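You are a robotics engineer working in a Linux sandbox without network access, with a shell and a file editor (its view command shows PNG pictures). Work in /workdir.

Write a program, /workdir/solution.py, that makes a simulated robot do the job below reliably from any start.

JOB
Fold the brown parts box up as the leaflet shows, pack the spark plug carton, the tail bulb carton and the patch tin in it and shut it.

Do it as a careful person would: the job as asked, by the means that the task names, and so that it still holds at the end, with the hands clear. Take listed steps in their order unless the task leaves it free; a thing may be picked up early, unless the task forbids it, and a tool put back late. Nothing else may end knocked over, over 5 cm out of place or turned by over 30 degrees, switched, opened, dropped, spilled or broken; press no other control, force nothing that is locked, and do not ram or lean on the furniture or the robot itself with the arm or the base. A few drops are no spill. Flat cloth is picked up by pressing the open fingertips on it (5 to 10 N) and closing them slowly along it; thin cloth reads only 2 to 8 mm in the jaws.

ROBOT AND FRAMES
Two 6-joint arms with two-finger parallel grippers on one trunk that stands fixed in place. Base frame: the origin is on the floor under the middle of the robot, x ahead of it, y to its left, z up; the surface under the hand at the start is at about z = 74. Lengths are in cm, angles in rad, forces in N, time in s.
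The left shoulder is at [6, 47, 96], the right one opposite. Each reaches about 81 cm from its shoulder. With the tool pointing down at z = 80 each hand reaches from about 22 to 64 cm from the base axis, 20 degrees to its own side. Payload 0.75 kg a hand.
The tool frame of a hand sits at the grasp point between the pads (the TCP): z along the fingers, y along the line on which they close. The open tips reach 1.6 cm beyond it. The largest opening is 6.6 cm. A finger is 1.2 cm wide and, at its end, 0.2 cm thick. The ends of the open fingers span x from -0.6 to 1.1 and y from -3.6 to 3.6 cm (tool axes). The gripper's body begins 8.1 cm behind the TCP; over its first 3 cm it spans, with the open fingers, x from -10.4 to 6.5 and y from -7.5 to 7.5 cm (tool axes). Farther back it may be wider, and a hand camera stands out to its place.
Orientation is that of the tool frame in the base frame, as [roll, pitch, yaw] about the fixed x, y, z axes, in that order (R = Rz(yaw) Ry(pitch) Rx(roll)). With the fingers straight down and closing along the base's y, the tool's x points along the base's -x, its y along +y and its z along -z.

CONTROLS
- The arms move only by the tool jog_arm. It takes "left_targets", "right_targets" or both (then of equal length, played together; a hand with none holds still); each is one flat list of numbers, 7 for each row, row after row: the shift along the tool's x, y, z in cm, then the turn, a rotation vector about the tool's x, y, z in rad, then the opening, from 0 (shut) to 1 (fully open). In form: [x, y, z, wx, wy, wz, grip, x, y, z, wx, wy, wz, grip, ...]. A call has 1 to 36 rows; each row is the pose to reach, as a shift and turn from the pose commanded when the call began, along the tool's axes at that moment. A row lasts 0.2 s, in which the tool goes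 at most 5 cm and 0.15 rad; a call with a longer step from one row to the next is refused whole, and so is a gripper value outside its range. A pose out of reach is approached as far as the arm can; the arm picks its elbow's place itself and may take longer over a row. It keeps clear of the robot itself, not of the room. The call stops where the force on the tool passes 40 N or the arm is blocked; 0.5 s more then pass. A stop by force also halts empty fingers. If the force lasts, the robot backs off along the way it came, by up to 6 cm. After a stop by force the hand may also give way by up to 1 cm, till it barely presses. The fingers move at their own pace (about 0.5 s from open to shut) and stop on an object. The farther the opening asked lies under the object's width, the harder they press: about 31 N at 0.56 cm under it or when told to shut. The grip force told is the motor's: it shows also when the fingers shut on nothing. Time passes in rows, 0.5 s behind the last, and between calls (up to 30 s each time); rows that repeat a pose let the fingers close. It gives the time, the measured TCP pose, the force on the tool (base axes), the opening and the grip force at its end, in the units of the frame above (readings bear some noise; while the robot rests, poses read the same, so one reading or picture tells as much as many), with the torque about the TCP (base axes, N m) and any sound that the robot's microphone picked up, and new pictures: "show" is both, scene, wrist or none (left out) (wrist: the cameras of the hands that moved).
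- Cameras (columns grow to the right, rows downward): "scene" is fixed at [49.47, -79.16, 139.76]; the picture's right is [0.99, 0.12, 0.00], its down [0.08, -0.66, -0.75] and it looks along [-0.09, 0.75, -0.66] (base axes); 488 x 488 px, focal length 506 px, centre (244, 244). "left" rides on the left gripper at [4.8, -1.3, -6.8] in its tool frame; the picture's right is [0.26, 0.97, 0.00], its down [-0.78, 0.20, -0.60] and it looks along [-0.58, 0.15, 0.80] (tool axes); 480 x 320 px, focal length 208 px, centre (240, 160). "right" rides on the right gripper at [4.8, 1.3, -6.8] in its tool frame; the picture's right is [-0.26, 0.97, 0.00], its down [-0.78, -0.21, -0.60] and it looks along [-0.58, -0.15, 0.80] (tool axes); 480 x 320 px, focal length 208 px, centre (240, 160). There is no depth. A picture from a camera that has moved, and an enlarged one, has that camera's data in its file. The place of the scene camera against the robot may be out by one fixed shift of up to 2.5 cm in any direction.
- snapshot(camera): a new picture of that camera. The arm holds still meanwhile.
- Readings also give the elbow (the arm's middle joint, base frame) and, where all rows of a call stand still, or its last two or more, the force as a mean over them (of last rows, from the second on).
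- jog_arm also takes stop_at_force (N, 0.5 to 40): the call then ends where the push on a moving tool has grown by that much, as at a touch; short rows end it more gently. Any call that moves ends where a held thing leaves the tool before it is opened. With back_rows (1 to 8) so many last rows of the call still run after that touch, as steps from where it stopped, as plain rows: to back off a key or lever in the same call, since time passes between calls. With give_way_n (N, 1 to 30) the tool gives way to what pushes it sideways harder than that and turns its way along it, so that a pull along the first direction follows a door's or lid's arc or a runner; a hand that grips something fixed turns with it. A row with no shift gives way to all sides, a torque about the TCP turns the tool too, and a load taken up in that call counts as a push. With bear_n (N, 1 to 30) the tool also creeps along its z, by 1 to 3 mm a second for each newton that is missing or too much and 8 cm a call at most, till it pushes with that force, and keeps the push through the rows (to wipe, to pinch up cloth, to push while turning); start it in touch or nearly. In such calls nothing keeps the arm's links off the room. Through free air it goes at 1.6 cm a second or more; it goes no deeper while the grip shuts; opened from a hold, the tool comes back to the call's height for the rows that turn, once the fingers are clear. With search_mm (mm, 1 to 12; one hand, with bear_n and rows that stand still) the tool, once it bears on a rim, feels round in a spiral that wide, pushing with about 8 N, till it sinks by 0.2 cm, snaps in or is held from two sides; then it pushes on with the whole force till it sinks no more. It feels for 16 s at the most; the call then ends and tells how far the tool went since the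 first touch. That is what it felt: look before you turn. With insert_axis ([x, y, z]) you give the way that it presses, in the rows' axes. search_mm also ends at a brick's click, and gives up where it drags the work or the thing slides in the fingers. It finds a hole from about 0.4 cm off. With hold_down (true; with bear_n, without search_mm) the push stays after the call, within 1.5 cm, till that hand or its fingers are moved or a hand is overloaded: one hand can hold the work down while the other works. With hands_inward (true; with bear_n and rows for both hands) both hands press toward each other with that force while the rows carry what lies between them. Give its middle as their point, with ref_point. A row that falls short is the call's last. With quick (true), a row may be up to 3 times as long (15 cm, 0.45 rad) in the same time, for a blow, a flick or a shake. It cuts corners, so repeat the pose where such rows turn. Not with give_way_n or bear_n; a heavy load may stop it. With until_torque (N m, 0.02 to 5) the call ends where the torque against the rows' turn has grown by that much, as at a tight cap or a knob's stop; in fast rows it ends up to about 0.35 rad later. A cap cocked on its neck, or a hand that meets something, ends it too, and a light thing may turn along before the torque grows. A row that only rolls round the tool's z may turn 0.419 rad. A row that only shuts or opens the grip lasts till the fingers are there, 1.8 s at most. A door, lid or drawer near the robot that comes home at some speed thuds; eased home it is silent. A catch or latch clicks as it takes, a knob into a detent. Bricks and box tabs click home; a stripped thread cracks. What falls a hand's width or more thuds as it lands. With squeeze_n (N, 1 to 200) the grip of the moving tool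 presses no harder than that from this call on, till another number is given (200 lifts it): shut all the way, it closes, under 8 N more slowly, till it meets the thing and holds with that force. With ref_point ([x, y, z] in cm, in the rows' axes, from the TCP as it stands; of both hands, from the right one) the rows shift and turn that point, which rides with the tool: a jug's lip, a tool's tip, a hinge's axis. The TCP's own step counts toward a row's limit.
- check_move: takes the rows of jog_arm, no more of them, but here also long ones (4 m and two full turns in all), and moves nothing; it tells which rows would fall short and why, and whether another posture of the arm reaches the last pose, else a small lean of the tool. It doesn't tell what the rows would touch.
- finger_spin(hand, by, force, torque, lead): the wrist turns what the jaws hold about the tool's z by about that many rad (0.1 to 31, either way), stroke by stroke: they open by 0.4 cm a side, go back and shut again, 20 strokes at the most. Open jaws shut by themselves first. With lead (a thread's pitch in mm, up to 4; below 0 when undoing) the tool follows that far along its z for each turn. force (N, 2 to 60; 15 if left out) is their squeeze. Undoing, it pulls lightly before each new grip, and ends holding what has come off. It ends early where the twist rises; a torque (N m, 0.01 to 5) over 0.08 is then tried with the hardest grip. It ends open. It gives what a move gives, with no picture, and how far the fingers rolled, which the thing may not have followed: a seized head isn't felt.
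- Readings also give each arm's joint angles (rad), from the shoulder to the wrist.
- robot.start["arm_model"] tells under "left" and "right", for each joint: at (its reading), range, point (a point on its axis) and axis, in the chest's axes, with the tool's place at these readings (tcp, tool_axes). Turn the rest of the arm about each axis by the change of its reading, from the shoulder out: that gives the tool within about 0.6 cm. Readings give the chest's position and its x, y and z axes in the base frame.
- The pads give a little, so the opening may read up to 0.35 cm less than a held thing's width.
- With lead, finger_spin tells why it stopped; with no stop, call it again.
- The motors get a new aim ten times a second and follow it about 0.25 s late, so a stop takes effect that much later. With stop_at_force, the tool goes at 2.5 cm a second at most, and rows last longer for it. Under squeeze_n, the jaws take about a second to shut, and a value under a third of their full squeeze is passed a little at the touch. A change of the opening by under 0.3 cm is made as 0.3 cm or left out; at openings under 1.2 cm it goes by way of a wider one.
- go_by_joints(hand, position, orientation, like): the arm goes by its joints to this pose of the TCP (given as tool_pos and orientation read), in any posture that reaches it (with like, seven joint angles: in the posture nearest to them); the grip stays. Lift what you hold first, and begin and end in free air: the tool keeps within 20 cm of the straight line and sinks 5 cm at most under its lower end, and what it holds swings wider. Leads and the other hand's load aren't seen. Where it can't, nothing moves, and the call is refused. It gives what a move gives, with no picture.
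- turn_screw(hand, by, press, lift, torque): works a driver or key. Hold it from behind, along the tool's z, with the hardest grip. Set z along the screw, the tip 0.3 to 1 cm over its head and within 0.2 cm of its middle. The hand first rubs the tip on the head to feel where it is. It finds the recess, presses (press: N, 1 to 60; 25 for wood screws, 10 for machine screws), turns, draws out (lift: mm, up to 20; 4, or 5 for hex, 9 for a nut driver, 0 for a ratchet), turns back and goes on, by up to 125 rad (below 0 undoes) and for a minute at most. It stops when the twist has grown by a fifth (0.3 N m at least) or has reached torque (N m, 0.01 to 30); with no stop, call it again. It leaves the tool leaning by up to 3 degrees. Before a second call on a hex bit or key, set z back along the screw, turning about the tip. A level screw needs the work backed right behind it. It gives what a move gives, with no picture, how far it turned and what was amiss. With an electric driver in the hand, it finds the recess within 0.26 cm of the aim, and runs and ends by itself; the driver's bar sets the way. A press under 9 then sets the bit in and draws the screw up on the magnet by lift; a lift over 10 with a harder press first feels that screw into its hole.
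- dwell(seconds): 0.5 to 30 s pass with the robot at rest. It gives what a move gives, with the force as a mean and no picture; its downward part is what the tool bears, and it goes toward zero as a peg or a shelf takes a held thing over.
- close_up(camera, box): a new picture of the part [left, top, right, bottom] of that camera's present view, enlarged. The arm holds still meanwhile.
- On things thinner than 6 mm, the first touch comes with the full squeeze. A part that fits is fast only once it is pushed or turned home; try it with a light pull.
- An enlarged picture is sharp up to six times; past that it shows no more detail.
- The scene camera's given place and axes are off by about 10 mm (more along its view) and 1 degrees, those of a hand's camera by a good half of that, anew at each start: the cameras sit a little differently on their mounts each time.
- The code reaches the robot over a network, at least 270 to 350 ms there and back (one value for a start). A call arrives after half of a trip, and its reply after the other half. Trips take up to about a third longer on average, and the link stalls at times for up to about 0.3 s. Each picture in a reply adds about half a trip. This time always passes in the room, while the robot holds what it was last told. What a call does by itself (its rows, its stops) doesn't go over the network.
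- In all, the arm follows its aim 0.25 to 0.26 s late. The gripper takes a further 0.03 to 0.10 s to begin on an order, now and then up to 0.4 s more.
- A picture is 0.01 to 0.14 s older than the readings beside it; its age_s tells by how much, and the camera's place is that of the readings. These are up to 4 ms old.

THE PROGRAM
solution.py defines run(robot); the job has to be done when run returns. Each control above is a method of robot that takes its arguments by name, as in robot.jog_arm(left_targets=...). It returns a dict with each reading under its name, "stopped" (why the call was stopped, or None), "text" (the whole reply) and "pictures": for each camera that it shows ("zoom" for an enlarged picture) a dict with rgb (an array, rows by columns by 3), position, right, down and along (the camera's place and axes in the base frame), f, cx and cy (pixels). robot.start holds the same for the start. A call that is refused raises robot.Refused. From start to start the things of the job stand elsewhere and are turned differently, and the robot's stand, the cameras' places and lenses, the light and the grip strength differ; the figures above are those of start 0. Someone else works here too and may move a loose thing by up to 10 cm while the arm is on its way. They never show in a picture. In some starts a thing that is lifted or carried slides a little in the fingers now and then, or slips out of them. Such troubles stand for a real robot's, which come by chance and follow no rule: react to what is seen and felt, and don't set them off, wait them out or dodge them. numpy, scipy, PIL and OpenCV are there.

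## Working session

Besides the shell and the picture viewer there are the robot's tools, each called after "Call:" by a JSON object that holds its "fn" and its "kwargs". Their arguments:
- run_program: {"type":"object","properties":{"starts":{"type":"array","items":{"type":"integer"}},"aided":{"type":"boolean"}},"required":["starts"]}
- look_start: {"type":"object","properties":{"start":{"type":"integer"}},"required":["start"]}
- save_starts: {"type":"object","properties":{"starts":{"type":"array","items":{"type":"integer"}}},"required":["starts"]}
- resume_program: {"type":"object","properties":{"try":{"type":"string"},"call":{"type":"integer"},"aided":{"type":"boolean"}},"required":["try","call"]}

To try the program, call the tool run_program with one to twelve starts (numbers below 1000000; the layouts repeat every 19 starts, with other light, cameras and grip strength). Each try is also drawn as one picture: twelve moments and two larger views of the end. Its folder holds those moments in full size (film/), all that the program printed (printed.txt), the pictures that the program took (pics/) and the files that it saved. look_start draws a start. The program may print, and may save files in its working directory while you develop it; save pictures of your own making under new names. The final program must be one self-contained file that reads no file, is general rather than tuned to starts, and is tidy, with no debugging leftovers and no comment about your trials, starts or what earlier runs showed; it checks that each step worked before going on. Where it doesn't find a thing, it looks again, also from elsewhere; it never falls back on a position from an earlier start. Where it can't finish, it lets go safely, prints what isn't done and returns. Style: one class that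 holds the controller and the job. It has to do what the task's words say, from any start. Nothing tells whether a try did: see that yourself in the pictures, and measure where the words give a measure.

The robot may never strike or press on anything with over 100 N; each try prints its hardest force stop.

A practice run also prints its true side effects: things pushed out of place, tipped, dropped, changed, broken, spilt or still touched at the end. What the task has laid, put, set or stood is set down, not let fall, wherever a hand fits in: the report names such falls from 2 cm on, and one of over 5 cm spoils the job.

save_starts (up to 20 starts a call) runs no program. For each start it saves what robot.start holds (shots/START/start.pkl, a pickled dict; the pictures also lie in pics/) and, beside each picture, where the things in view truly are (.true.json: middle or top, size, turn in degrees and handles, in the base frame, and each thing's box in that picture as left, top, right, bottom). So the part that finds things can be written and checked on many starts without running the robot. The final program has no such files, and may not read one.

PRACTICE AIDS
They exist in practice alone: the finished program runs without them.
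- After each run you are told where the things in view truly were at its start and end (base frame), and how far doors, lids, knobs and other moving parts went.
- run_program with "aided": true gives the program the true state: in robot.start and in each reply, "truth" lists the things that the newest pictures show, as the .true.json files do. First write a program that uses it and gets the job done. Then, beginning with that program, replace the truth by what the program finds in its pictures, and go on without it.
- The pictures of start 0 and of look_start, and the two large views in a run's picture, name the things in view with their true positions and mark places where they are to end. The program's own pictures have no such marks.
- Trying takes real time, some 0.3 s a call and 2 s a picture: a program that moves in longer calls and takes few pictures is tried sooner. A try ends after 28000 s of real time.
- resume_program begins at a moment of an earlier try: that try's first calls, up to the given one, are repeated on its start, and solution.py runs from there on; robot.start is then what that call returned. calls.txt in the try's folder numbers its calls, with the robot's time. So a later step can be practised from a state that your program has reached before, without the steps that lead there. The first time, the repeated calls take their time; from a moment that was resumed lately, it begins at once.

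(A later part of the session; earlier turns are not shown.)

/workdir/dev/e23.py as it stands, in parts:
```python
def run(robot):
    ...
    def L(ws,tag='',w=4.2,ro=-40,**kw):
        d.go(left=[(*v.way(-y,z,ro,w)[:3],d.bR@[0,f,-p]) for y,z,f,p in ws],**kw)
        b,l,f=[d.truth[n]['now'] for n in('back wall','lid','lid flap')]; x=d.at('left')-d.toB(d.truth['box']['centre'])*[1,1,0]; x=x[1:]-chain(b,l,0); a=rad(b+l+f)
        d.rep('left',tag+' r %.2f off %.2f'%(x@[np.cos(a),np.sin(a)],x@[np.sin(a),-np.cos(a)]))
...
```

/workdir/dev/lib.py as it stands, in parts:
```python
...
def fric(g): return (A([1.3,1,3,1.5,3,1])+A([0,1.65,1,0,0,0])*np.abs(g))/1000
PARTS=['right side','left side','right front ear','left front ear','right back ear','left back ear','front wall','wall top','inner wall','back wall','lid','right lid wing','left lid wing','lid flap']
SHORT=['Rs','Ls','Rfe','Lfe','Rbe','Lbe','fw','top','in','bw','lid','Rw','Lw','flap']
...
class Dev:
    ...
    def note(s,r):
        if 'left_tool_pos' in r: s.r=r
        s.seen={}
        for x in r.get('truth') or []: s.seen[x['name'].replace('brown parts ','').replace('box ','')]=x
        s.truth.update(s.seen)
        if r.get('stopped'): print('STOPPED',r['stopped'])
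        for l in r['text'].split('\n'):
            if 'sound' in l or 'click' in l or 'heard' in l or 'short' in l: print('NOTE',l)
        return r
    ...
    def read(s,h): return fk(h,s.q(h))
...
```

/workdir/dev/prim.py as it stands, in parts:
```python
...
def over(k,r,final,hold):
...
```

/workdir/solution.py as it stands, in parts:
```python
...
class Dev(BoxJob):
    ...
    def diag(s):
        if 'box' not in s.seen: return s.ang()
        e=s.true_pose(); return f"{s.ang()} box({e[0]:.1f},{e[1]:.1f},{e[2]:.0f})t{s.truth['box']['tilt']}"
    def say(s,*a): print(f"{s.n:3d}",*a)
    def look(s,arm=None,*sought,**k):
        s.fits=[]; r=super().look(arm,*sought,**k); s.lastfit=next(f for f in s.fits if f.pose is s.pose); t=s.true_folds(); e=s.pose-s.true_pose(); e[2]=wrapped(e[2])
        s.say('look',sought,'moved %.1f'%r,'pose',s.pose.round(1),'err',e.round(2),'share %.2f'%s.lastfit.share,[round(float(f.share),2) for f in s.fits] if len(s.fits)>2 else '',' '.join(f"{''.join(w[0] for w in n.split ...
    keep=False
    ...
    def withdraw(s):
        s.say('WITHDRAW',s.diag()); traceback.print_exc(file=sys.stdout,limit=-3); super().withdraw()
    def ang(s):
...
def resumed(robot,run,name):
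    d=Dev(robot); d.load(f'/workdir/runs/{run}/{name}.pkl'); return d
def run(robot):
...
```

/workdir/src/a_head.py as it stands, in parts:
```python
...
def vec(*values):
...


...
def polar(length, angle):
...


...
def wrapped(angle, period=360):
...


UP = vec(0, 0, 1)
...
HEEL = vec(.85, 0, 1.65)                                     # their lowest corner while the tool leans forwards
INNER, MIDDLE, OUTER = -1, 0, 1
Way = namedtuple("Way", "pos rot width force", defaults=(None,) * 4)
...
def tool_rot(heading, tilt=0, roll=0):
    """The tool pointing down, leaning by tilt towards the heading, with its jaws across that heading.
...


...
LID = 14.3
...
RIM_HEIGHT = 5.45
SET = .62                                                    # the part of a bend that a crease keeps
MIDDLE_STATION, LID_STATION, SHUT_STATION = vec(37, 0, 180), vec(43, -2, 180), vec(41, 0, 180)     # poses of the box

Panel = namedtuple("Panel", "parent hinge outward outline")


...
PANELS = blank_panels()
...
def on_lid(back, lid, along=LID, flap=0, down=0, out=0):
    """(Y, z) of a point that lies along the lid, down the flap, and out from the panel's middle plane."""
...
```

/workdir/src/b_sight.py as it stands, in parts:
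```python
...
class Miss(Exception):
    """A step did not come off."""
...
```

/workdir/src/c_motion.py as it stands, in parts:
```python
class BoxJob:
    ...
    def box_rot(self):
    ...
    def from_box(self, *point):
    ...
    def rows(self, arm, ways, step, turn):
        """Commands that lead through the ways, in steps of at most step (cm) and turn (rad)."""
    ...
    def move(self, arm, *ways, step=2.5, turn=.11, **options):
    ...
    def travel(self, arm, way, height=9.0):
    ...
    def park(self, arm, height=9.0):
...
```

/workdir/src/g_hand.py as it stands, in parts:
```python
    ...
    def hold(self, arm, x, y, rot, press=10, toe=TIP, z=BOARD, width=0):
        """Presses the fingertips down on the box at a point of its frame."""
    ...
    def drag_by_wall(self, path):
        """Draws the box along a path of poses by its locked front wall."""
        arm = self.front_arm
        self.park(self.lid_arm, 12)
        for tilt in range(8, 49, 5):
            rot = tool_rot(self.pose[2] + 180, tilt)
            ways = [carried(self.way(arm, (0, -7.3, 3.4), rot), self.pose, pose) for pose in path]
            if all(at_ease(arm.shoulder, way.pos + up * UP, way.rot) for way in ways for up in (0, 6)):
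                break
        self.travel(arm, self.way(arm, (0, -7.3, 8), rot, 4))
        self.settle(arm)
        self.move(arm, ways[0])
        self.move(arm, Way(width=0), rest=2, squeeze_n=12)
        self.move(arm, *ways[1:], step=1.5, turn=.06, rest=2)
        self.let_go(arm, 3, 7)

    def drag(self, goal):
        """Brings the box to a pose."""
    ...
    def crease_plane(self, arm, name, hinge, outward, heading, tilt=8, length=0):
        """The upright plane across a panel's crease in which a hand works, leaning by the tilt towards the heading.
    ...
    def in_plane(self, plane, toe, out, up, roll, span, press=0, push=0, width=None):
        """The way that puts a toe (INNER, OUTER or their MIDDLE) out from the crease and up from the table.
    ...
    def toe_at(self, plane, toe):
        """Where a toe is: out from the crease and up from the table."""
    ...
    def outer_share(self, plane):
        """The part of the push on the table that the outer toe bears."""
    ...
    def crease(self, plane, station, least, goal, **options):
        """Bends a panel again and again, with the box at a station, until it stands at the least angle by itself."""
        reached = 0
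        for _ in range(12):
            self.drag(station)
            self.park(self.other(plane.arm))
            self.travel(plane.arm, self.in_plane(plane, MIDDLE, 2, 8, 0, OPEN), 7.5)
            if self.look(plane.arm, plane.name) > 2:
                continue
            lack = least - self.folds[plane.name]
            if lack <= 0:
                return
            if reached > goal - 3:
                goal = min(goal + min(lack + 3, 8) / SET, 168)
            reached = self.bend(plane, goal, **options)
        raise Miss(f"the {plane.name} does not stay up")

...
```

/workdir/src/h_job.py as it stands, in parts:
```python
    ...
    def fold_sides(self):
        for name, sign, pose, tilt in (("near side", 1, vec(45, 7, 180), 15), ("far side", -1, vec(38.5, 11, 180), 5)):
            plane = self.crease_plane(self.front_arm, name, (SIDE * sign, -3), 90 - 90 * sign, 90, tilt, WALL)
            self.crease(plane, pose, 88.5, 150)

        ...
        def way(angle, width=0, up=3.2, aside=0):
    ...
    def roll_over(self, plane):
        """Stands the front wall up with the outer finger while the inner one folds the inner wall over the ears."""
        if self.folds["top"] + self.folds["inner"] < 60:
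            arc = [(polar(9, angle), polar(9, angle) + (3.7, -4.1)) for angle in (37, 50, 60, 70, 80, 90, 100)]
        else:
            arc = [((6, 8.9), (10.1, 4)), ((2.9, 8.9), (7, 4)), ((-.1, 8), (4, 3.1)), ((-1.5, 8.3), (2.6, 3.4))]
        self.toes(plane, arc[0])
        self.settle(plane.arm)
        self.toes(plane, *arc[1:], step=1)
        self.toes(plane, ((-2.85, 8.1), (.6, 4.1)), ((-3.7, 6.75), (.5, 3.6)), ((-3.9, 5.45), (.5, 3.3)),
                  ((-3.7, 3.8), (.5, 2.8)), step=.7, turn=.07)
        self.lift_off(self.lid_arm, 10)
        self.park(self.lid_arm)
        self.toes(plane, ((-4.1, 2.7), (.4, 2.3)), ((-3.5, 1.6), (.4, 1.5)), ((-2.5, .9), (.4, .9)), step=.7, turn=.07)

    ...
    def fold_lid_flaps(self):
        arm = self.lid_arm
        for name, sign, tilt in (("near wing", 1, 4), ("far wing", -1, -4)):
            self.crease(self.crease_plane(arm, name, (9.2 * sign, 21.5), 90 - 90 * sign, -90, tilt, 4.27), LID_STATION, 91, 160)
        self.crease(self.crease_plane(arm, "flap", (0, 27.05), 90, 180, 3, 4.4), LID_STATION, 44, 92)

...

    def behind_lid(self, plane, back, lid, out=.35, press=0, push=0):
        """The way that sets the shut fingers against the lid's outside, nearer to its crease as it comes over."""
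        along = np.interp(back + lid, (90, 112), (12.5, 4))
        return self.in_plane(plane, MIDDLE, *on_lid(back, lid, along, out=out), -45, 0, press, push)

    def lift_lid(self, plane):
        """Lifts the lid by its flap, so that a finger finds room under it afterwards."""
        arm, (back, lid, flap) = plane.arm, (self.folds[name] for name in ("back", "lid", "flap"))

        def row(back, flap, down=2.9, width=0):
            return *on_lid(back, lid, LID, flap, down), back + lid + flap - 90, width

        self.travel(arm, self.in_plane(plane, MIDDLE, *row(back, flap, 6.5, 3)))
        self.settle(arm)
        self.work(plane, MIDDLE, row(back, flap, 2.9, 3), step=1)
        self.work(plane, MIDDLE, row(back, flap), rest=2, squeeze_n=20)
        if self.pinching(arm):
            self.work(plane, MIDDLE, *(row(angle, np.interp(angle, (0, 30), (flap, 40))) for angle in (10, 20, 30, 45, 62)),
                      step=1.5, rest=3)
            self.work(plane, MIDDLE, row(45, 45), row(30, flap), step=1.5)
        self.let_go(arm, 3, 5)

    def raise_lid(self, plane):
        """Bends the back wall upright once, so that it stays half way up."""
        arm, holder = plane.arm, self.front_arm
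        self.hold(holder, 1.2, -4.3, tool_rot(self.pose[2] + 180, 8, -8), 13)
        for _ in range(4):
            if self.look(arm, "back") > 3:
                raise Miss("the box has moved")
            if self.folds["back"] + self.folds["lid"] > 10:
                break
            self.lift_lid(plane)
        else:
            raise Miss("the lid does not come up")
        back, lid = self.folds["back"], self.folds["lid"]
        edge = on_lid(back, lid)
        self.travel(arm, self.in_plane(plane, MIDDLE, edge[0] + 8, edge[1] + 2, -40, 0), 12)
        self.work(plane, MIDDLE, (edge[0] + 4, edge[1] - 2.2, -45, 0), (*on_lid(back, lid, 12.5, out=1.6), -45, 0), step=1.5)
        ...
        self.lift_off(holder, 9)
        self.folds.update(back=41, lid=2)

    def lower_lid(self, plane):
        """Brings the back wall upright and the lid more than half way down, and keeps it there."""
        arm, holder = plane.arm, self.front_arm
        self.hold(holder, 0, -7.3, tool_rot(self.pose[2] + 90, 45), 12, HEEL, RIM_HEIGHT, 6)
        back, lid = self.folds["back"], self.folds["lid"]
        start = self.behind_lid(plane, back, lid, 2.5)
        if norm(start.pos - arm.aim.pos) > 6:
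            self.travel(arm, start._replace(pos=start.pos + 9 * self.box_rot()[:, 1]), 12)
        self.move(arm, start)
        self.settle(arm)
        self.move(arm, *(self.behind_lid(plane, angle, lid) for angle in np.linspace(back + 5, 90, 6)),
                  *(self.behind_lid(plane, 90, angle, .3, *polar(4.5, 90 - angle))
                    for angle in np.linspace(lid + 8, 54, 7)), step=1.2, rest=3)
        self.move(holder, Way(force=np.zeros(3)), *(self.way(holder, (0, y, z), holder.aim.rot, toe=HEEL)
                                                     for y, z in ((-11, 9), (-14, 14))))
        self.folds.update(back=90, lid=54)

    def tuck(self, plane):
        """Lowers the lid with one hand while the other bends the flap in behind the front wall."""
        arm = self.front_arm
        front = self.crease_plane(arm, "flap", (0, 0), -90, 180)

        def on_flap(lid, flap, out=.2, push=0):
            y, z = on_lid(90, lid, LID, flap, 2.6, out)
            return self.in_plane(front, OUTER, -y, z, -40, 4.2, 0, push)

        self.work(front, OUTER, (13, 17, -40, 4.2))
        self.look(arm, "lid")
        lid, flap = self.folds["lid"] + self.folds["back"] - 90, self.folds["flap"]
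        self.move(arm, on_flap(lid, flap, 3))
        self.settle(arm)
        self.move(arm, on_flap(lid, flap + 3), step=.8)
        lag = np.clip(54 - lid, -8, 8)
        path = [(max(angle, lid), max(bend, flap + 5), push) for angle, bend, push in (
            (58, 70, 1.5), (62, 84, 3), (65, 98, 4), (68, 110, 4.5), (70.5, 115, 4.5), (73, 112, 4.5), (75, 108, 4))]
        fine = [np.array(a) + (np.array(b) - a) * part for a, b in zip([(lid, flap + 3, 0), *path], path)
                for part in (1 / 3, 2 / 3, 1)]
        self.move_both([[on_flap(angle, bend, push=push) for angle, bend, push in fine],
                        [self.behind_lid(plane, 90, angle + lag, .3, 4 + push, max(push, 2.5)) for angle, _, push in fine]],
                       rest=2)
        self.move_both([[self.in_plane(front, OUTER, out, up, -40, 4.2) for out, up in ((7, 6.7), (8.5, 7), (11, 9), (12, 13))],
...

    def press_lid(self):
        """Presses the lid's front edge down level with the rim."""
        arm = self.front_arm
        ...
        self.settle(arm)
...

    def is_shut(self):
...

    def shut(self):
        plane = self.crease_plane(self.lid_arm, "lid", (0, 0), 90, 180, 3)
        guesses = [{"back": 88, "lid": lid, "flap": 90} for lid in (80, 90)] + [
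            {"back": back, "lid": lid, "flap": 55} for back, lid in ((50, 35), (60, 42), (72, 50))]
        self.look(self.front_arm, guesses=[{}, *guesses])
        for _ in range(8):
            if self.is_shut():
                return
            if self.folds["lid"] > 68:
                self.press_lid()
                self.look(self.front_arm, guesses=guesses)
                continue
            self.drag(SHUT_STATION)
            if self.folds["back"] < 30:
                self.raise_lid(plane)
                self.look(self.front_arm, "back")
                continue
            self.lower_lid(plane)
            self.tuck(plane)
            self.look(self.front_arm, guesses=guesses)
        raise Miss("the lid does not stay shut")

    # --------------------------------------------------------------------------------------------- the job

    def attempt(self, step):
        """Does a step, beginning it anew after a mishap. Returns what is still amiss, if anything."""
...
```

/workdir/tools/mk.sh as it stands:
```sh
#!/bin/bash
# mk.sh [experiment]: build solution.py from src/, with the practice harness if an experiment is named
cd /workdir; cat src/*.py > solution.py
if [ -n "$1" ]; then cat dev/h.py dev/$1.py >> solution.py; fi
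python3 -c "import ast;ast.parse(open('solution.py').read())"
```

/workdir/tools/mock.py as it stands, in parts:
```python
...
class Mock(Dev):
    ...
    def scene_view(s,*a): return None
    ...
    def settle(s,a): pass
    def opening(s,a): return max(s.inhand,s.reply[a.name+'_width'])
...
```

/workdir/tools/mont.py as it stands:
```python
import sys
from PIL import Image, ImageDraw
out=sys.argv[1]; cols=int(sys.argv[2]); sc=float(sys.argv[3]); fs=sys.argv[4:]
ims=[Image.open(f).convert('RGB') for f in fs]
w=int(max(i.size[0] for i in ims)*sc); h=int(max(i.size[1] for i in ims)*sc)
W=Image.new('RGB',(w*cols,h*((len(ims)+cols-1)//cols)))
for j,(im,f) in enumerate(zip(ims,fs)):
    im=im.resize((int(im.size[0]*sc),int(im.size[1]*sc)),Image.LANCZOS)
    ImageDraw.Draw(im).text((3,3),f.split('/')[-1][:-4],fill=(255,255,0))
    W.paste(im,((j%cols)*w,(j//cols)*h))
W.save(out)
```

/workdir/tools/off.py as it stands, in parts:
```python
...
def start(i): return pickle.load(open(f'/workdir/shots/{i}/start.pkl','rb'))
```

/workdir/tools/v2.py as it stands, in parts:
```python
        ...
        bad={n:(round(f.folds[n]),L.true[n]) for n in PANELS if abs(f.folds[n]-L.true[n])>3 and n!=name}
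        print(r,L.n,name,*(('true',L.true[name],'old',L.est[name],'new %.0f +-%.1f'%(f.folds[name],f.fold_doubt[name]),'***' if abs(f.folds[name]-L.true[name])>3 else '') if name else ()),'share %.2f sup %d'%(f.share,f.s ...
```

```bash
cd /workdir; python3 - <<'EOF'
s=open('src/h_job.py').read()
s=s.replace("self.crease(plane, pose, 88.5, 150)","self.crease(plane, pose, 82, 146)")
a=s.index('    def behind_lid'); b=s.index('    def lift_lid')
s=s[:a]+'''    def behind_lid(self, plane, back, lid, out=.35, press=0, push=0):
        """The way that sets the shut fingers against the lid's outside, nearer to its crease as it comes over."""
        along = np.interp(back + lid, (90, 112), (12.5, 4))
        return self.in_plane(plane, MIDDLE, *on_lid(back, lid, along, out=out), -45, 0, press, push)

'''+s[b:]
a=s.index('    def lower_lid'); b=s.index('    def press_lid')
s=s[:a]+'''    def lower_lid(self, plane):
        """Brings the back wall upright and the lid more than half way down, and keeps it there."""
        arm, holder = plane.arm, self.front_arm
        self.park(arm, 12)
        self.hold(holder, 0, -7.3, tool_rot(self.pose[2] + 90, 45), 12, HEEL, RIM_HEIGHT, 6)
        back, lid = self.folds["back"], self.folds["lid"]
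        low = np.clip(lid + 20, 54, 62)
        if lid < 15:
            ways = [self.behind_lid(plane, back, lid, 2.5),
                    *(self.behind_lid(plane, angle, lid) for angle in np.linspace(back + 5, 90, 6)),
                    *(self.behind_lid(plane, 90, angle, .3, *polar(3, 90 - angle)) for angle in np.linspace(lid + 8, low, 7))]
        else:
            ways = [self.in_plane(plane, MIDDLE, *row) for row in (
                (*on_lid(back, 0, -.8, out=2), -45, 0),
                *((*on_lid(angle, 0, -.8, out=.35), -45, 0, 0, push) for angle, push in zip(np.linspace(back, 90, 4), range(4))),
                (*on_lid(90, lid / 2, 0, out=.35), -45, 0, 1, 3),
                *((*on_lid(90, angle, along, out=.3), -45, 0, *polar(3, 90 - angle))
                  for angle, along in zip(np.linspace(lid + 5, low, 4), (1, 2, 3, 4))))]
        self.travel(arm, ways[0]._replace(pos=ways[0].pos + 9 * self.box_rot()[:, 1] + 2 * UP), 12)
        self.move(arm, ways[0])
        self.settle(arm)
        self.move(arm, *ways[1:], step=1.2, rest=3)
        self.move(holder, Way(force=np.zeros(3)), *(self.way(holder, (0, y, z), holder.aim.rot, toe=HEEL)
                                                     for y, z in ((-11, 9), (-14, 14))))
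        self.folds.update(back=90, lid=low)

    def back_box(self, plane):
        """Takes the hand off the lid and plants its fingers on the table behind the box."""
        self.work(plane, MIDDLE, (5, 12, -45, 0), (12, 8, -12, 0), (12, 1, -12, 0))
        self.settle(plane.arm)
        self.work(plane, MIDDLE, (8.9, .8, -12, 0), step=1)
        self.settle(plane.arm)
        self.work(plane, MIDDLE, (8.9, .2, -12, 0), (8.9, .2, -12, 0, 15), step=.5, rest=2)

    def tuck(self, plane):
        """Takes the lid over with a fingertip on its flap, which leads the flap in behind the front wall.
        The other fingertip then presses the lid down."""
        arm = self.front_arm
        front = self.crease_plane(arm, "flap", (0, 0), -90, 180)

        def on_flap(lid, flap, out=.2):
            return on_lid(90, lid, LID, flap, 2.65, out) * (-1, 1)

        def lead(path, push):
            for lid, flap, more in path:
                self.work(front, OUTER, (*on_flap(lid, flap), -40, 4.2, 1, push + more), step=.5)
                push = np.clip(push + more + 1.5 * (self.toe_at(front, OUTER) - on_flap(lid, flap))[0], 0, 7)
            return push

        self.work(front, OUTER, (13, 17, -40, 4.2))
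        self.look(arm, "lid")
        lid, flap = self.folds["lid"] + self.folds["back"] - 90, self.folds["flap"]
        self.work(front, OUTER, (*on_flap(lid, flap, 3), -40, 4.2))
        self.settle(arm)
        self.work(front, OUTER, (*on_flap(lid + 2, flap + 12), -40, 4.2, .5), step=.7, rest=2)
        self.back_box(plane)
        push = lead([(max(60, lid + 2), max(71, flap + 14), 1), (max(63, lid + 3), max(82, flap + 18), .5)], 0)
        if self.look(arm, guesses=[{"back": 90, "lid": max(63, lid + 3), "flap": 82}, *SPRUNG]) < 1.5 and self.folds["back"] > 80:
            push = lead([(66, 90, .6), (67.3, 99, .6), (68.8, 107, .5), (70.5, 111, .3)], push)
            self.work(front, OUTER, (5.75, 7, -22, 4.26, 1, push), (6, 6.45, -20, 4.37, 1, .8 * push), (7.3, 6.3, -12, 5, 1),
                      (8.3, 6.3, 0, 5.3, 1), (8.3, 6.3, 9, 5.35, 2), step=.5, turn=.06, rest=3)
        self.move(plane.arm, Way(force=np.zeros(3)))
        self.work(plane, MIDDLE, (12, 2, -12, 0), (20, 12, -12, 0))
        self.work(front, OUTER, (9, 9, -10, 5), (12, 15, -25, 5))

'''+s[b:]
a=s.index('    def shut(self)'); b=s.index('    # --------------------------------------------------------------------------------------------- the job')
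s=s[:a]+'''    def shut(self):
        plane = self.crease_plane(self.lid_arm, "lid", (0, 0), 90, 180, 3)
        guesses = [{}, *SPRUNG, *({"back": 88, "lid": lid, "flap": 90} for lid in (80, 92))]
        for _ in range(10):
            self.look(self.front_arm, guesses=guesses)
            if self.is_shut():
                return
            if self.folds["lid"] > 68:
                self.press_lid()
                continue
            if self.folds["back"] + self.folds["lid"] < 105:
                self.drag(SHUT_STATION)
            if self.folds["back"] < 28:
                self.raise_lid(plane)
                continue
            self.lower_lid(plane)
            self.tuck(plane)
        raise Miss("the lid does not stay shut")

'''+s[b:]
s=s.replace("self.folds.update(back=41, lid=2)","self.folds.update(back=36, lid=2)\n        self.look(holder, \"back\")")
open('src/h_job.py','w').write(s)
s=open('src/a_head.py').read()
s=s.replace('''
Panel = namedtuple("Panel"''','''SPRUNG = [{"back": back, "lid": lid, "flap": 52} for back, lid in ((50, 35), (58, 44), (72, 52))]  # a lid that has sprung up

Panel = namedtuple("Panel"''')
open('src/a_head.py','w').write(s)
s=open('src/g_hand.py').read()
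s=s.replace("goal = min(goal + min(lack + 3, 8) / SET, 168)","goal += min(lack + 2, 6) / SET")
open('src/g_hand.py','w').write(s)
EOF
cat > dev/h.py <<'EOF'


# ======================================================================== practice harness
import pickle, os, sys, time, traceback
np.set_printoptions(precision=2, suppress=True, linewidth=220)
import types; sys.modules['solmod']=types.ModuleType('solmod'); sys.modules['solmod'].Way=Way; Way.__module__='solmod'
TNAME={'front':'front wall','top':'wall top','inner':'inner wall','back':'back wall','lid':'lid','flap':'lid flap'}
def short(n): return ''.join(w[0] for w in n.split()) if ' ' in n else n
def log(*a):
    with open('log.txt','a') as f: print(*a,file=f)
class Dev(BoxJob):
    verbose=True
    def __init__(s,robot):
        s.n=0; s.truth={}; s.note(robot.start); super().__init__(robot)
    def note(s,r):
        s.seen={x['name'].replace('brown parts ','').replace('box ',''):x for x in r.get('truth') or []}; s.truth.update(s.seen)
    def call(s,control,**k):
        s.n+=1; r=super().call(control,**k); s.note(r)
        if r.get('stopped'): s.say('STOPPED',r['stopped'][:70],[r[h+'_force'] for h in('left','right')])
        for l in r['text'].split('\n'):
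            if 'heard' in l or 'short' in l: s.say('NOTE',l[:120])
        return r
    def true_pose(s):
        if 'box' not in s.truth: return s.pose
        b=s.truth['box']; m=s.mirror[1]
        return vec(b['centre'][0],b['centre'][1]*m,(b['yaw'] if m>0 else 180-b['yaw'])%360)
    def tname(s,n):
        if n in TNAME: return TNAME[n]
        if ' ' not in n or 'tab' in n: return None
        h,p=n.split(' ',1); return ('right ' if (h=='near')==(s.mirror[1]>0) else 'left ')+{'wing':'lid wing'}.get(p,p)
    def true_folds(s): return {n:s.truth.get(s.tname(n),{}).get('now',0.) for n in PANELS}
    def state(s): return {k:v for k,v in s.__dict__.items() if k not in('robot','lastfit','fits')}
    def save(s,name):
        pickle.dump(s.state(),open(name+'.pkl','wb')); s.say('saved',name)
    def load(s,f): s.__dict__.update(pickle.load(open(f,'rb')))
    def ang(s):
        return ' '.join(f"{short(n)}={a:.0f}"+('' if s.tname(n) in s.seen else '?') for n,a in s.true_folds().items() if abs(a)>1.5 and not(s.locked and n not in('back','lid','flap','near wing','far wing') and abs(a-90)<(12 if n in('top','inner') else 6)))
    def diag(s):
        if 'box' not in s.seen: return s.ang()
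        e=s.true_pose(); return f"{s.ang()} box({e[0]:.1f},{e[1]:.1f},{e[2]:.0f})t{s.truth['box']['tilt']}"
    def say(s,*a): log(f"{s.n:3d}",*a)
    def look(s,arm=None,sought=None,**k):
        s.fits=[]; r=super().look(arm,sought,**k); s.lastfit=next(f for f in s.fits if f.pose is s.pose); t=s.true_folds(); e=s.pose-s.true_pose(); e[2]=wrapped(e[2])
        s.say('look',(sought,) if sought else (),'moved %.1f'%r,'pose',s.pose.round(1),'err',e.round(2),'share %.2f'%s.lastfit.share,[int(f.support) for f in s.fits],' '.join(f"{short(n)}={s.folds[n]:.0f}/{t[n]:.0f}" for n in PANELS if abs(s.folds[n])>3 or abs(t[n])>3)); return r
    def fit_box(s,*a):
        f=super().fit_box(*a); s.fits.append(f); return f
    def force(s,a): return (vec(*s.reply[a.name+'_force'])*s.mirror@s.box_rot()).round().astype(int)
    def work(s,plane,toe,*rows,**k):
        super().work(plane,toe,*rows,**k)
        if s.verbose: a=plane.arm; s.say('   ',a.name[0],np.array(rows[-1],float),'in',s.toe_at(plane,-1),'out',s.toe_at(plane,1),'w',s.opening(a),'sh %.1f'%s.outer_share(plane),'F',s.force(a),s.diag())
    def carry(s,name,*a,**k):
        r=super().carry(name,*a,**k); t=s.truth.get(name); s.say('carry',name,r,s.places[name],'true',t and (t['centre'],t['yaw'],t['tilt'])); return r
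    def spot(s,name,view,*a,**k):
        r=super().spot(name,view,*a,**k); t=s.truth.get(name); m=s.mirror[1]
        s.say('  spot',name,view.arm and view.arm.name,r if r is None or not t else (r.round(1),(r[:2]-vec(t['centre'][0],t['centre'][1]*m)).round(2),round(wrapped(r[2]-t['yaw']*m,180))))
        return r
    def zoom(s,*p,r=20): s.scene_view(s.from_box(*(p or (0,4,4))),r)
    def steps(s,names):
        for n in names.split():
            s.say('== ',n,'t=%.0f'%s.reply['clock']); trouble=s.attempt(getattr(s,n))
            if trouble:
                s.say('FAILED',n,trouble,s.diag()); print(s.n,'FAILED',n,trouble,s.diag()); s.zoom(r=30); return False
            s.say('done',n,s.diag()); s.save(n); print(s.n,n,end='; ')
        return True
    def withdraw(s):
        s.say('WITHDRAW',s.diag()); print(s.n,'WITHDRAW',sys.exc_info()[1],end='; '); log(''.join(l for l in traceback.format_exc().splitlines(True) if 'File' in l or l[0]!=' ')); super().withdraw()
    def finish(s):
        for arm in s.arms: s.park(arm,12)
        s.call('dwell',seconds=20); s.zoom(); s.say('END',s.diag()); print('END',s.diag())
def resumed(robot,run,name):
    d=Dev(robot); d.load(f'/workdir/runs/{run}/{name}.pkl'); return d
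EOF
cat > dev/x2.py <<'EOF'
def run(robot):
    d=Dev(robot)
    if d.steps('calibrate clear_table fold_sides fold_ears fold_front fold_lid_flaps pack shut'): d.finish()
EOF
cat > dev/x3.py <<'EOF'
def run(robot):
    d=resumed(robot,'077_start11','pack'); d.folds['near wing']=90
    if d.steps('shut'): d.finish()
EOF
sed -i 's/def tuck(s,p): super().tuck(p); s.folds\[.lid.\]=84/def tuck(s,p): super().tuck(p); s.folds["lid"]=84/' tools/mock.py; cd /tmp && python3 /workdir/tools/mock.py '[11,0,2]' 'clear_table fold_sides fold_ears fold_front fold_lid_flaps pack shut' -c; cd /workdir; tools/mk.sh x3
```

```text
10 clear_table; 63 fold_sides; 108 fold_ears; 146 fold_front; 212 fold_lid_flaps; 248 pack; 296 shut; 11 t=873 calls 296 looks 45 0 [] [('tail ', True, array([ 50.,  47., 180.])), ('near side', 42), ('near side', 70), ('near side', 141), ('far side', 42), ('far side', 70), ('far side', 141), ('inner', 45), ('near wing', 50), ('near wing', 88), ('near wing', 157), ('far wing', 50), ('far wing', 88), ('far wing', 157), ('flap', 49), ('flap', 84), ('patch', True, array([ 33.,  -1., 270.])), ('tail ', True, array([42., -1., 90.])), ('spark', True, array([38., -1., 90.]))]
19 clear_table; 81 fold_sides; 126 fold_ears; 164 fold_front; 230 fold_lid_flaps; 266 pack; 314 shut; 0 t=912 calls 314 looks 46 0 [] [('spark', True, array([ 44.,  47., 180.])), ('tail ', True, array([ 54.,  47., 180.])), ('near side', 42), ('near side', 70), ('near side', 141), ('far side', 42), ('far side', 70), ('far side', 141), ('inner', 45), ('near wing', 50), ('near wing', 88), ('near wing', 157), ('far wing', 50), ('far wing', 88), ('far wing', 157), ('flap', 49), ('flap', 84), ('patch', True, array([ 33.,  -1., 270.])), ('tail ', True, array([42., -1., 90.])), ('spark', True, array([38., -1.,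 90.]))]
20 clear_table; 82 fold_sides; 127 fold_ears; 165 fold_front; 231 fold_lid_flaps; 266 pack; 315 shut; 2 t=921 calls 315 looks 46 0 [] [('spark', True, array([ 35., -47., 180.])), ('patch', True, array([ 44.,  47., 180.])), ('near side', 42), ('near side', 70), ('near side', 141), ('far side', 42), ('far side', 70), ('far side', 141), ('inner', 45), ('near wing', 50), ('near wing', 88), ('near wing', 157), ('far wing', 50), ('far wing', 88), ('far wing', 157), ('flap', 49), ('flap', 84), ('patch', True, array([33., -1., 90.])), ('tail ', True, array([ 42.,  -1., 270.])), ('spark', True, array([ 38.,  -1., 270.]))]
```

```bash
cd /workdir; cat > dev/x4.py <<'EOF'
def run(robot):
    if robot.start['clock']>50:
        d=resumed(robot,'077_start11','pack'); d.folds['near wing']=90
        if d.steps('shut'): d.finish()
    else:
        d=Dev(robot)
        if d.steps('calibrate clear_table fold_sides fold_ears fold_front fold_lid_flaps pack shut'): d.finish()
EOF
tools/mk.sh x4
```

```text
(no output)
```

Call:
{"fn": "resume_program", "kwargs": {"try": "077_start11", "call": 581, "aided": true}}

```text
start 11: the program ran to its end; ended at 1615 s after 73 calls; force stops 0; side effects: none; picture: runs/078_start11/film.png
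truly, at the start (base frame, cm): brown parts box middle [44.5, 6.3, 74.1], turned 180.0 degrees; spark plug carton middle [37.9, 43.3, 75.2], turned -113.0 degrees; brown parts box inside top [44.5, 6.1, 74.3], turned 180.0 degrees; tail bulb carton middle [64.9, 19.1, 75.3], turned 61.0 degrees; patch tin middle [54.6, -40.4, 75.0], turned -101.0 degrees; brown parts box right lid wing middle [33.2, -13.9, 74.1], turned to 0.0 degrees (shut 90.0, open 0.0); brown parts box right back ear middle [32.2, -3.8, 74.1], turned to 0.0 degrees (shut 90.0, open 0.0); brown parts box lid middle [44.3, -13.6, 74.1], turned to 0.0 degrees (shut 90.0, open 0.0); brown parts box right front ear middle [32.3, 16.6, 74.1], turned to -0.0 degrees (shut 90.0, open 0.0); brown parts box back wall middle [44.4, -3.9, 74.1], turned to -0.0 degrees (shut 90.0, open 0.0); brown parts box inner wall middle [44.6, 22.3, 74.1], turned to -0.0 degrees (shut 90.0, open 0.0); brown parts box lid flap middle [44.3, -22.9, 74.1], turned to 0.0 degrees (shut 90.0, open 0.0); brown parts box wall top middle [44.6, 19.4, 74.1], turned to -0.0 degrees (shut 90.0, open 0.0); brown parts box front wall middle [44.5, 16.5, 74.1], turned to -0.0 degrees (shut 90.0, open 0.0); brown parts box right side middle [32.3, 6.4, 74.1], turned to 0.0 degrees (shut 90.0, open 0.0); brown parts box left lid wing middle [55.5, -14.0, 74.1], turned to 0.0 degrees (shut 90.0, open 0.0)
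truly, at the end (base frame, cm): brown parts box middle [41.5, 1.5, 74.1], turned 179.0 degrees; brown parts box inside top [41.5, 1.3, 74.3], turned 179.0 degrees; brown parts box right front ear middle [34.8, 8.9, 76.7], turned to 89.6 degrees (shut 90.0, open 0.0); brown parts box wall top middle [41.5, 8.8, 79.3], turned to 78.7 degrees (shut 90.0, open 0.0)
truly, parts that move: brown parts box right lid wing turns from 90 (shut) to 0 (open) degrees: 0 at the start, 0 to 154.1 on the way, 89.9 at the end; brown parts box right back ear turns from 90 (shut) to 0 (open) degrees: 0 at the start, -7.8 to 150.2 on the way, 89.7 at the end; brown parts box lid turns from 90 (shut) to 0 (open) degrees: 0 at the start, -1.2 to 92.3 on the way, 92.3 at the end; brown parts box right front ear turns from 90 (shut) to 0 (open) degrees: -0 at the start, -7.8 to 150.9 on the way, 89.6 at the end; brown parts box back wall turns from 90 (shut) to 0 (open) degrees: -0 at the start, -2.5 to 90.5 on the way, 90.1 at the end; brown parts box inner wall turns from 90 (shut) to 0 (open) degrees: -0 at the start, -0 to 107.6 on the way, 100.4 at the end; brown parts box lid flap turns from 90 (shut) to 0 (open) degrees: 0 at the start, 0 to 110 on the way, 87.9 at the end; brown parts box wall top turns from 90 (shut) to 0 (open) degrees: -0 at the start, -0.2 to 97.2 on the way, 78.7 at the end
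650 shut; END back=90? lid=92? flap=88? nw=90? fw=94? box(41.5,1.5,179)t0
```

```bash
cd /workdir; cat runs/078_start11/log.txt | cut -c1-250
```

```text
581 ==  shut t=1430
583 look () moved 0.1 pose [ 37.2   0.  180.8] err [-0.77 -0.26 -0.23] share 0.99 [251, 66, 29, 35, 94, 117] front=92/90 top=91/79 inner=90/100 flap=40/46 ns=92/89 nfe=86/90 nbe=86/87 nw=90/90 fs=90/90 ffe=86/90 fbe=86/86 fw=96/94
593 look () moved 0.2 pose [ 40.9   0.1 179.5] err [-0.66 -0.36 -0.51] share 1.00 [265] front=91/90 top=91/79 inner=90/100 flap=39/46 ns=89/89 nfe=85/90 nbe=86/87 nw=89/90 fs=91/90 ffe=86/90 fbe=86/86 fw=96/94
599 look ('back',) moved 0.4 pose [ 40.8   0.5 179.1] err [-0.76 -0.3   0.08] share 0.97 [248] front=93/90 top=91/79 inner=90/100 flap=44/46 ns=89/89 nfe=85/90 nbe=86/87 nw=88/90 fs=91/90 ffe=86/90 fbe=86/86 fw=95/94
602     r [ 29.15   1.85 -46.6    3.  ] in [28.2   3.01] out [30.34  0.73] w 3.13 sh 0.2 F [1 1 1] flap=46 nw=90? fw=94 box(41.5,0.8,179)t0
603     r [ 29.15   1.85 -46.6    0.  ] in [29.01  1.97] out [29.14  1.82] w 0.2 sh -0.5 F [2 1 7] flap=41 nw=90? fw=94 box(41.5,0.9,179)t0
604     r [16.15 20.12 12.    0.  ] in [16.4  19.81] out [16.59 19.85] w 0.2 sh -0.2 F [ 0  3 -3] lid=11 flap=38 nw=90? fw=94 box(41.4,0.8,179)t0
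605     r [ 25.24  12.64 -15.72   0.  ] in [25.21 12.47] out [25.4  12.42] w 0.2 sh 0.9 F [-3 -2 -1] lid=3 flap=44 nw=90? fw=94 box(41.4,0.9,179)t0
609 look ('back',) moved 0.3 pose [ 40.6   0.4 178.7] err [-0.78 -0.47 -0.32] share 1.00 [145] front=93/90 top=91/79 inner=90/100 back=16/18 flap=47/44 ns=89/89 nfe=85/90 nbe=86/87 nw=89/90 fs=91/90 ffe=86/90 fbe=86/86 fw=96/94
611     r [ 24.98   3.61 -45.     0.  ] in [25.26  3.59] out [25.26  3.59] w 0.0 sh 0.2 F [1 1 2] back=18? flap=44 nw=90? fw=94 box(41.4,0.9,179)t0
616 look ('back',) moved 0.3 pose [ 40.8   0.5 178.4] err [-0.58 -0.35 -0.6 ] share 1.00 [221] front=91/90 top=91/79 inner=90/100 back=33/82 flap=47/44 ns=89/89 nfe=85/90 nbe=86/87 nw=89/90 fs=91/90 ffe=86/90 fbe=87/86 fw=95/94
618 look () moved 0.0 pose [ 40.8   0.6 178.4] err [-0.58 -0.34 -0.6 ] share 1.00 [223, 93, 18, 4, 114, 121] front=91/90 top=91/79 inner=90/100 back=33/82 flap=47/44 ns=89/89 nfe=85/90 nbe=86/87 nw=89/90 fs=91/90 ffe=86/90 fbe=87/86 fw=94/94
627     l [ 13.   17.  -40.    4.2] in [ 9.85 19.5 ] out [13.11 16.81] w 4.22 sh 0.6 F [-1 -1 -2] back=90 lid=56 flap=44 nw=90 fw=94 box(41.4,0.9,179)t0
629 look ('lid',) moved 0.1 pose [ 40.8   0.5 178.5] err [-0.56 -0.39 -0.5 ] share 1.00 [185] front=91/90 top=91/79 inner=90/100 back=91/90 lid=55/56 flap=47/44 ns=90/89 nfe=86/90 nbe=86/90 nw=91/90 fs=89/90 ffe=86/90 fbe=87/90 fw=95/94
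630     l [  7.42  15.63 -40.     4.2 ] in [ 4.21 18.18] out [ 7.46 15.49] w 4.22 sh 0.5 F [ 2 -2  0] back=90 lid=56 flap=44 nw=90 fw=94 box(41.4,0.9,179)t0
631     l [  6.9   11.86 -40.     4.2    0.5 ] in [ 3.9  14.53] out [ 7.14 11.83] w 4.22 sh 0.8 F [ 0 -1  2] back=90 lid=58 flap=56 nw=90 fw=94 box(41.4,0.8,179)t0
632     r [ 12.   1. -12.   0.] in [12.02  1.03] out [12.02  1.03] w 0.0 sh 0.8 F [0 0 2] back=90 lid=59 flap=55 nw=90? fw=94 box(41.4,0.8,179)t0
635     r [  8.9   0.8 -12.    0. ] in [8.99 0.89] out [8.99 0.89] w 0.0 sh 0.1 F [2 3 1] back=90 lid=59 flap=55 nw=90? fw=94 box(41.4,0.8,179)t0
636     r [  8.9   0.2 -12.    0.   15. ] in [9.15 0.11] out [9.15 0.11] w 0.0 sh 0.4 F [-3 -3 15] back=90 lid=59 flap=57 nw=90? fw=94 box(41.4,0.8,179)t0
637     l [  6.87  10.81 -40.     4.2    1.     1.  ] in [ 3.89 13.23] out [ 7.18 10.54] w 4.25 sh 0.7 F [ 0 -3  3] back=89 lid=63 flap=64 nw=90? fw=94 box(41.4,0.8,179)t0
638     l [  6.78   9.69 -40.     4.2    1.     1.97] in [ 3.72 12.37] out [7.   9.66] w 4.25 sh 1.0 F [-2 -3  2] back=89 lid=65 flap=75 nw=90? fw=94 box(41.4,0.8,179)t0
640 look () moved 0.2 pose [ 40.9   0.6 178.7] err [-0.45 -0.23 -0.34] share 1.00 [113, -9, 22, -25] front=91/90 top=91/79 inner=90/100 back=89/89 lid=65/65 flap=77/75 ns=90/89 nfe=86/90 nbe=86/90 nw=91/90 fs=89/90 ffe=86/90 fbe=87/90 fw=95/94
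641     l [  6.67   8.73 -40.     4.2    1.     2.9 ] in [ 3.48 11.39] out [6.76 8.68] w 4.25 sh 1.1 F [-1 -4  3] back=89 lid=68 flap=83 nw=90? fw=94 box(41.4,0.8,179)t0
642     l [  6.36   8.24 -40.     4.2    1.     3.63] in [ 2.89 10.94] out [6.16 8.23] w 4.25 sh 1.2 F [ 1 -6  2] back=89 lid=68 flap=97 nw=90? fw=94 box(41.4,0.8,179)t0
643     l [  6.08   7.79 -40.     4.2    1.     3.82] in [ 2.64 10.47] out [5.92 7.77] w 4.25 sh 1.2 F [ 1 -6  2] back=89 lid=70 flap=104 nw=90? fw=94 box(41.4,0.8,179)t0
644     l [  5.96   7.37 -40.     4.2    1.     3.89] in [ 2.49 10.04] out [5.76 7.33] w 4.25 sh 1.2 F [ 2 -6  2] back=88 lid=72 flap=110 nw=90? fw=94 box(41.4,0.8,179)t0
645     l [8.3  6.3  9.   5.35 2.  ] in [2.77 5.41] out [8.11 6.25] w 5.41 sh 0.1 F [ 2 -3  2] back=90 lid=90 flap=91 nw=90? fw=94 box(41.5,1.5,179)t0
647     r [ 20.  12. -12.   0.] in [19.89 12.03] out [19.89 12.03] w 0.0 sh 0.3 F [-3 -3 -1] back=90? lid=90 flap=90 nw=90 fw=94 box(41.5,1.5,179)t0
648     l [ 12.  15. -25.   5.] in [ 7.59 17.  ] out [12.1  14.92] w 4.96 sh 0.8 F [-3  2  0] back=90 lid=92 flap=88 nw=90? fw=94 box(41.5,1.5,179)t0
650 look () moved 0.7 pose [ 40.8   1.1 179.3] err [-0.68 -0.39  0.3 ] share 1.00 [73, 41, 19, 9, 99, 95] front=89/90 top=91/79 inner=90/100 back=91/90 lid=86/92 flap=90/88 ns=90/89 nfe=86/90 nbe=86/90 nw=91/90 fs=90/90 ffe=86/90 fbe=87/90 fw=95/94
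650 done shut back=90 lid=92 flap=88 nw=90? fw=94 box(41.5,1.5,179)t0
650 saved shut
654 END back=90? lid=92? flap=88? nw=90? fw=94? box(41.5,1.5,179)t0
```

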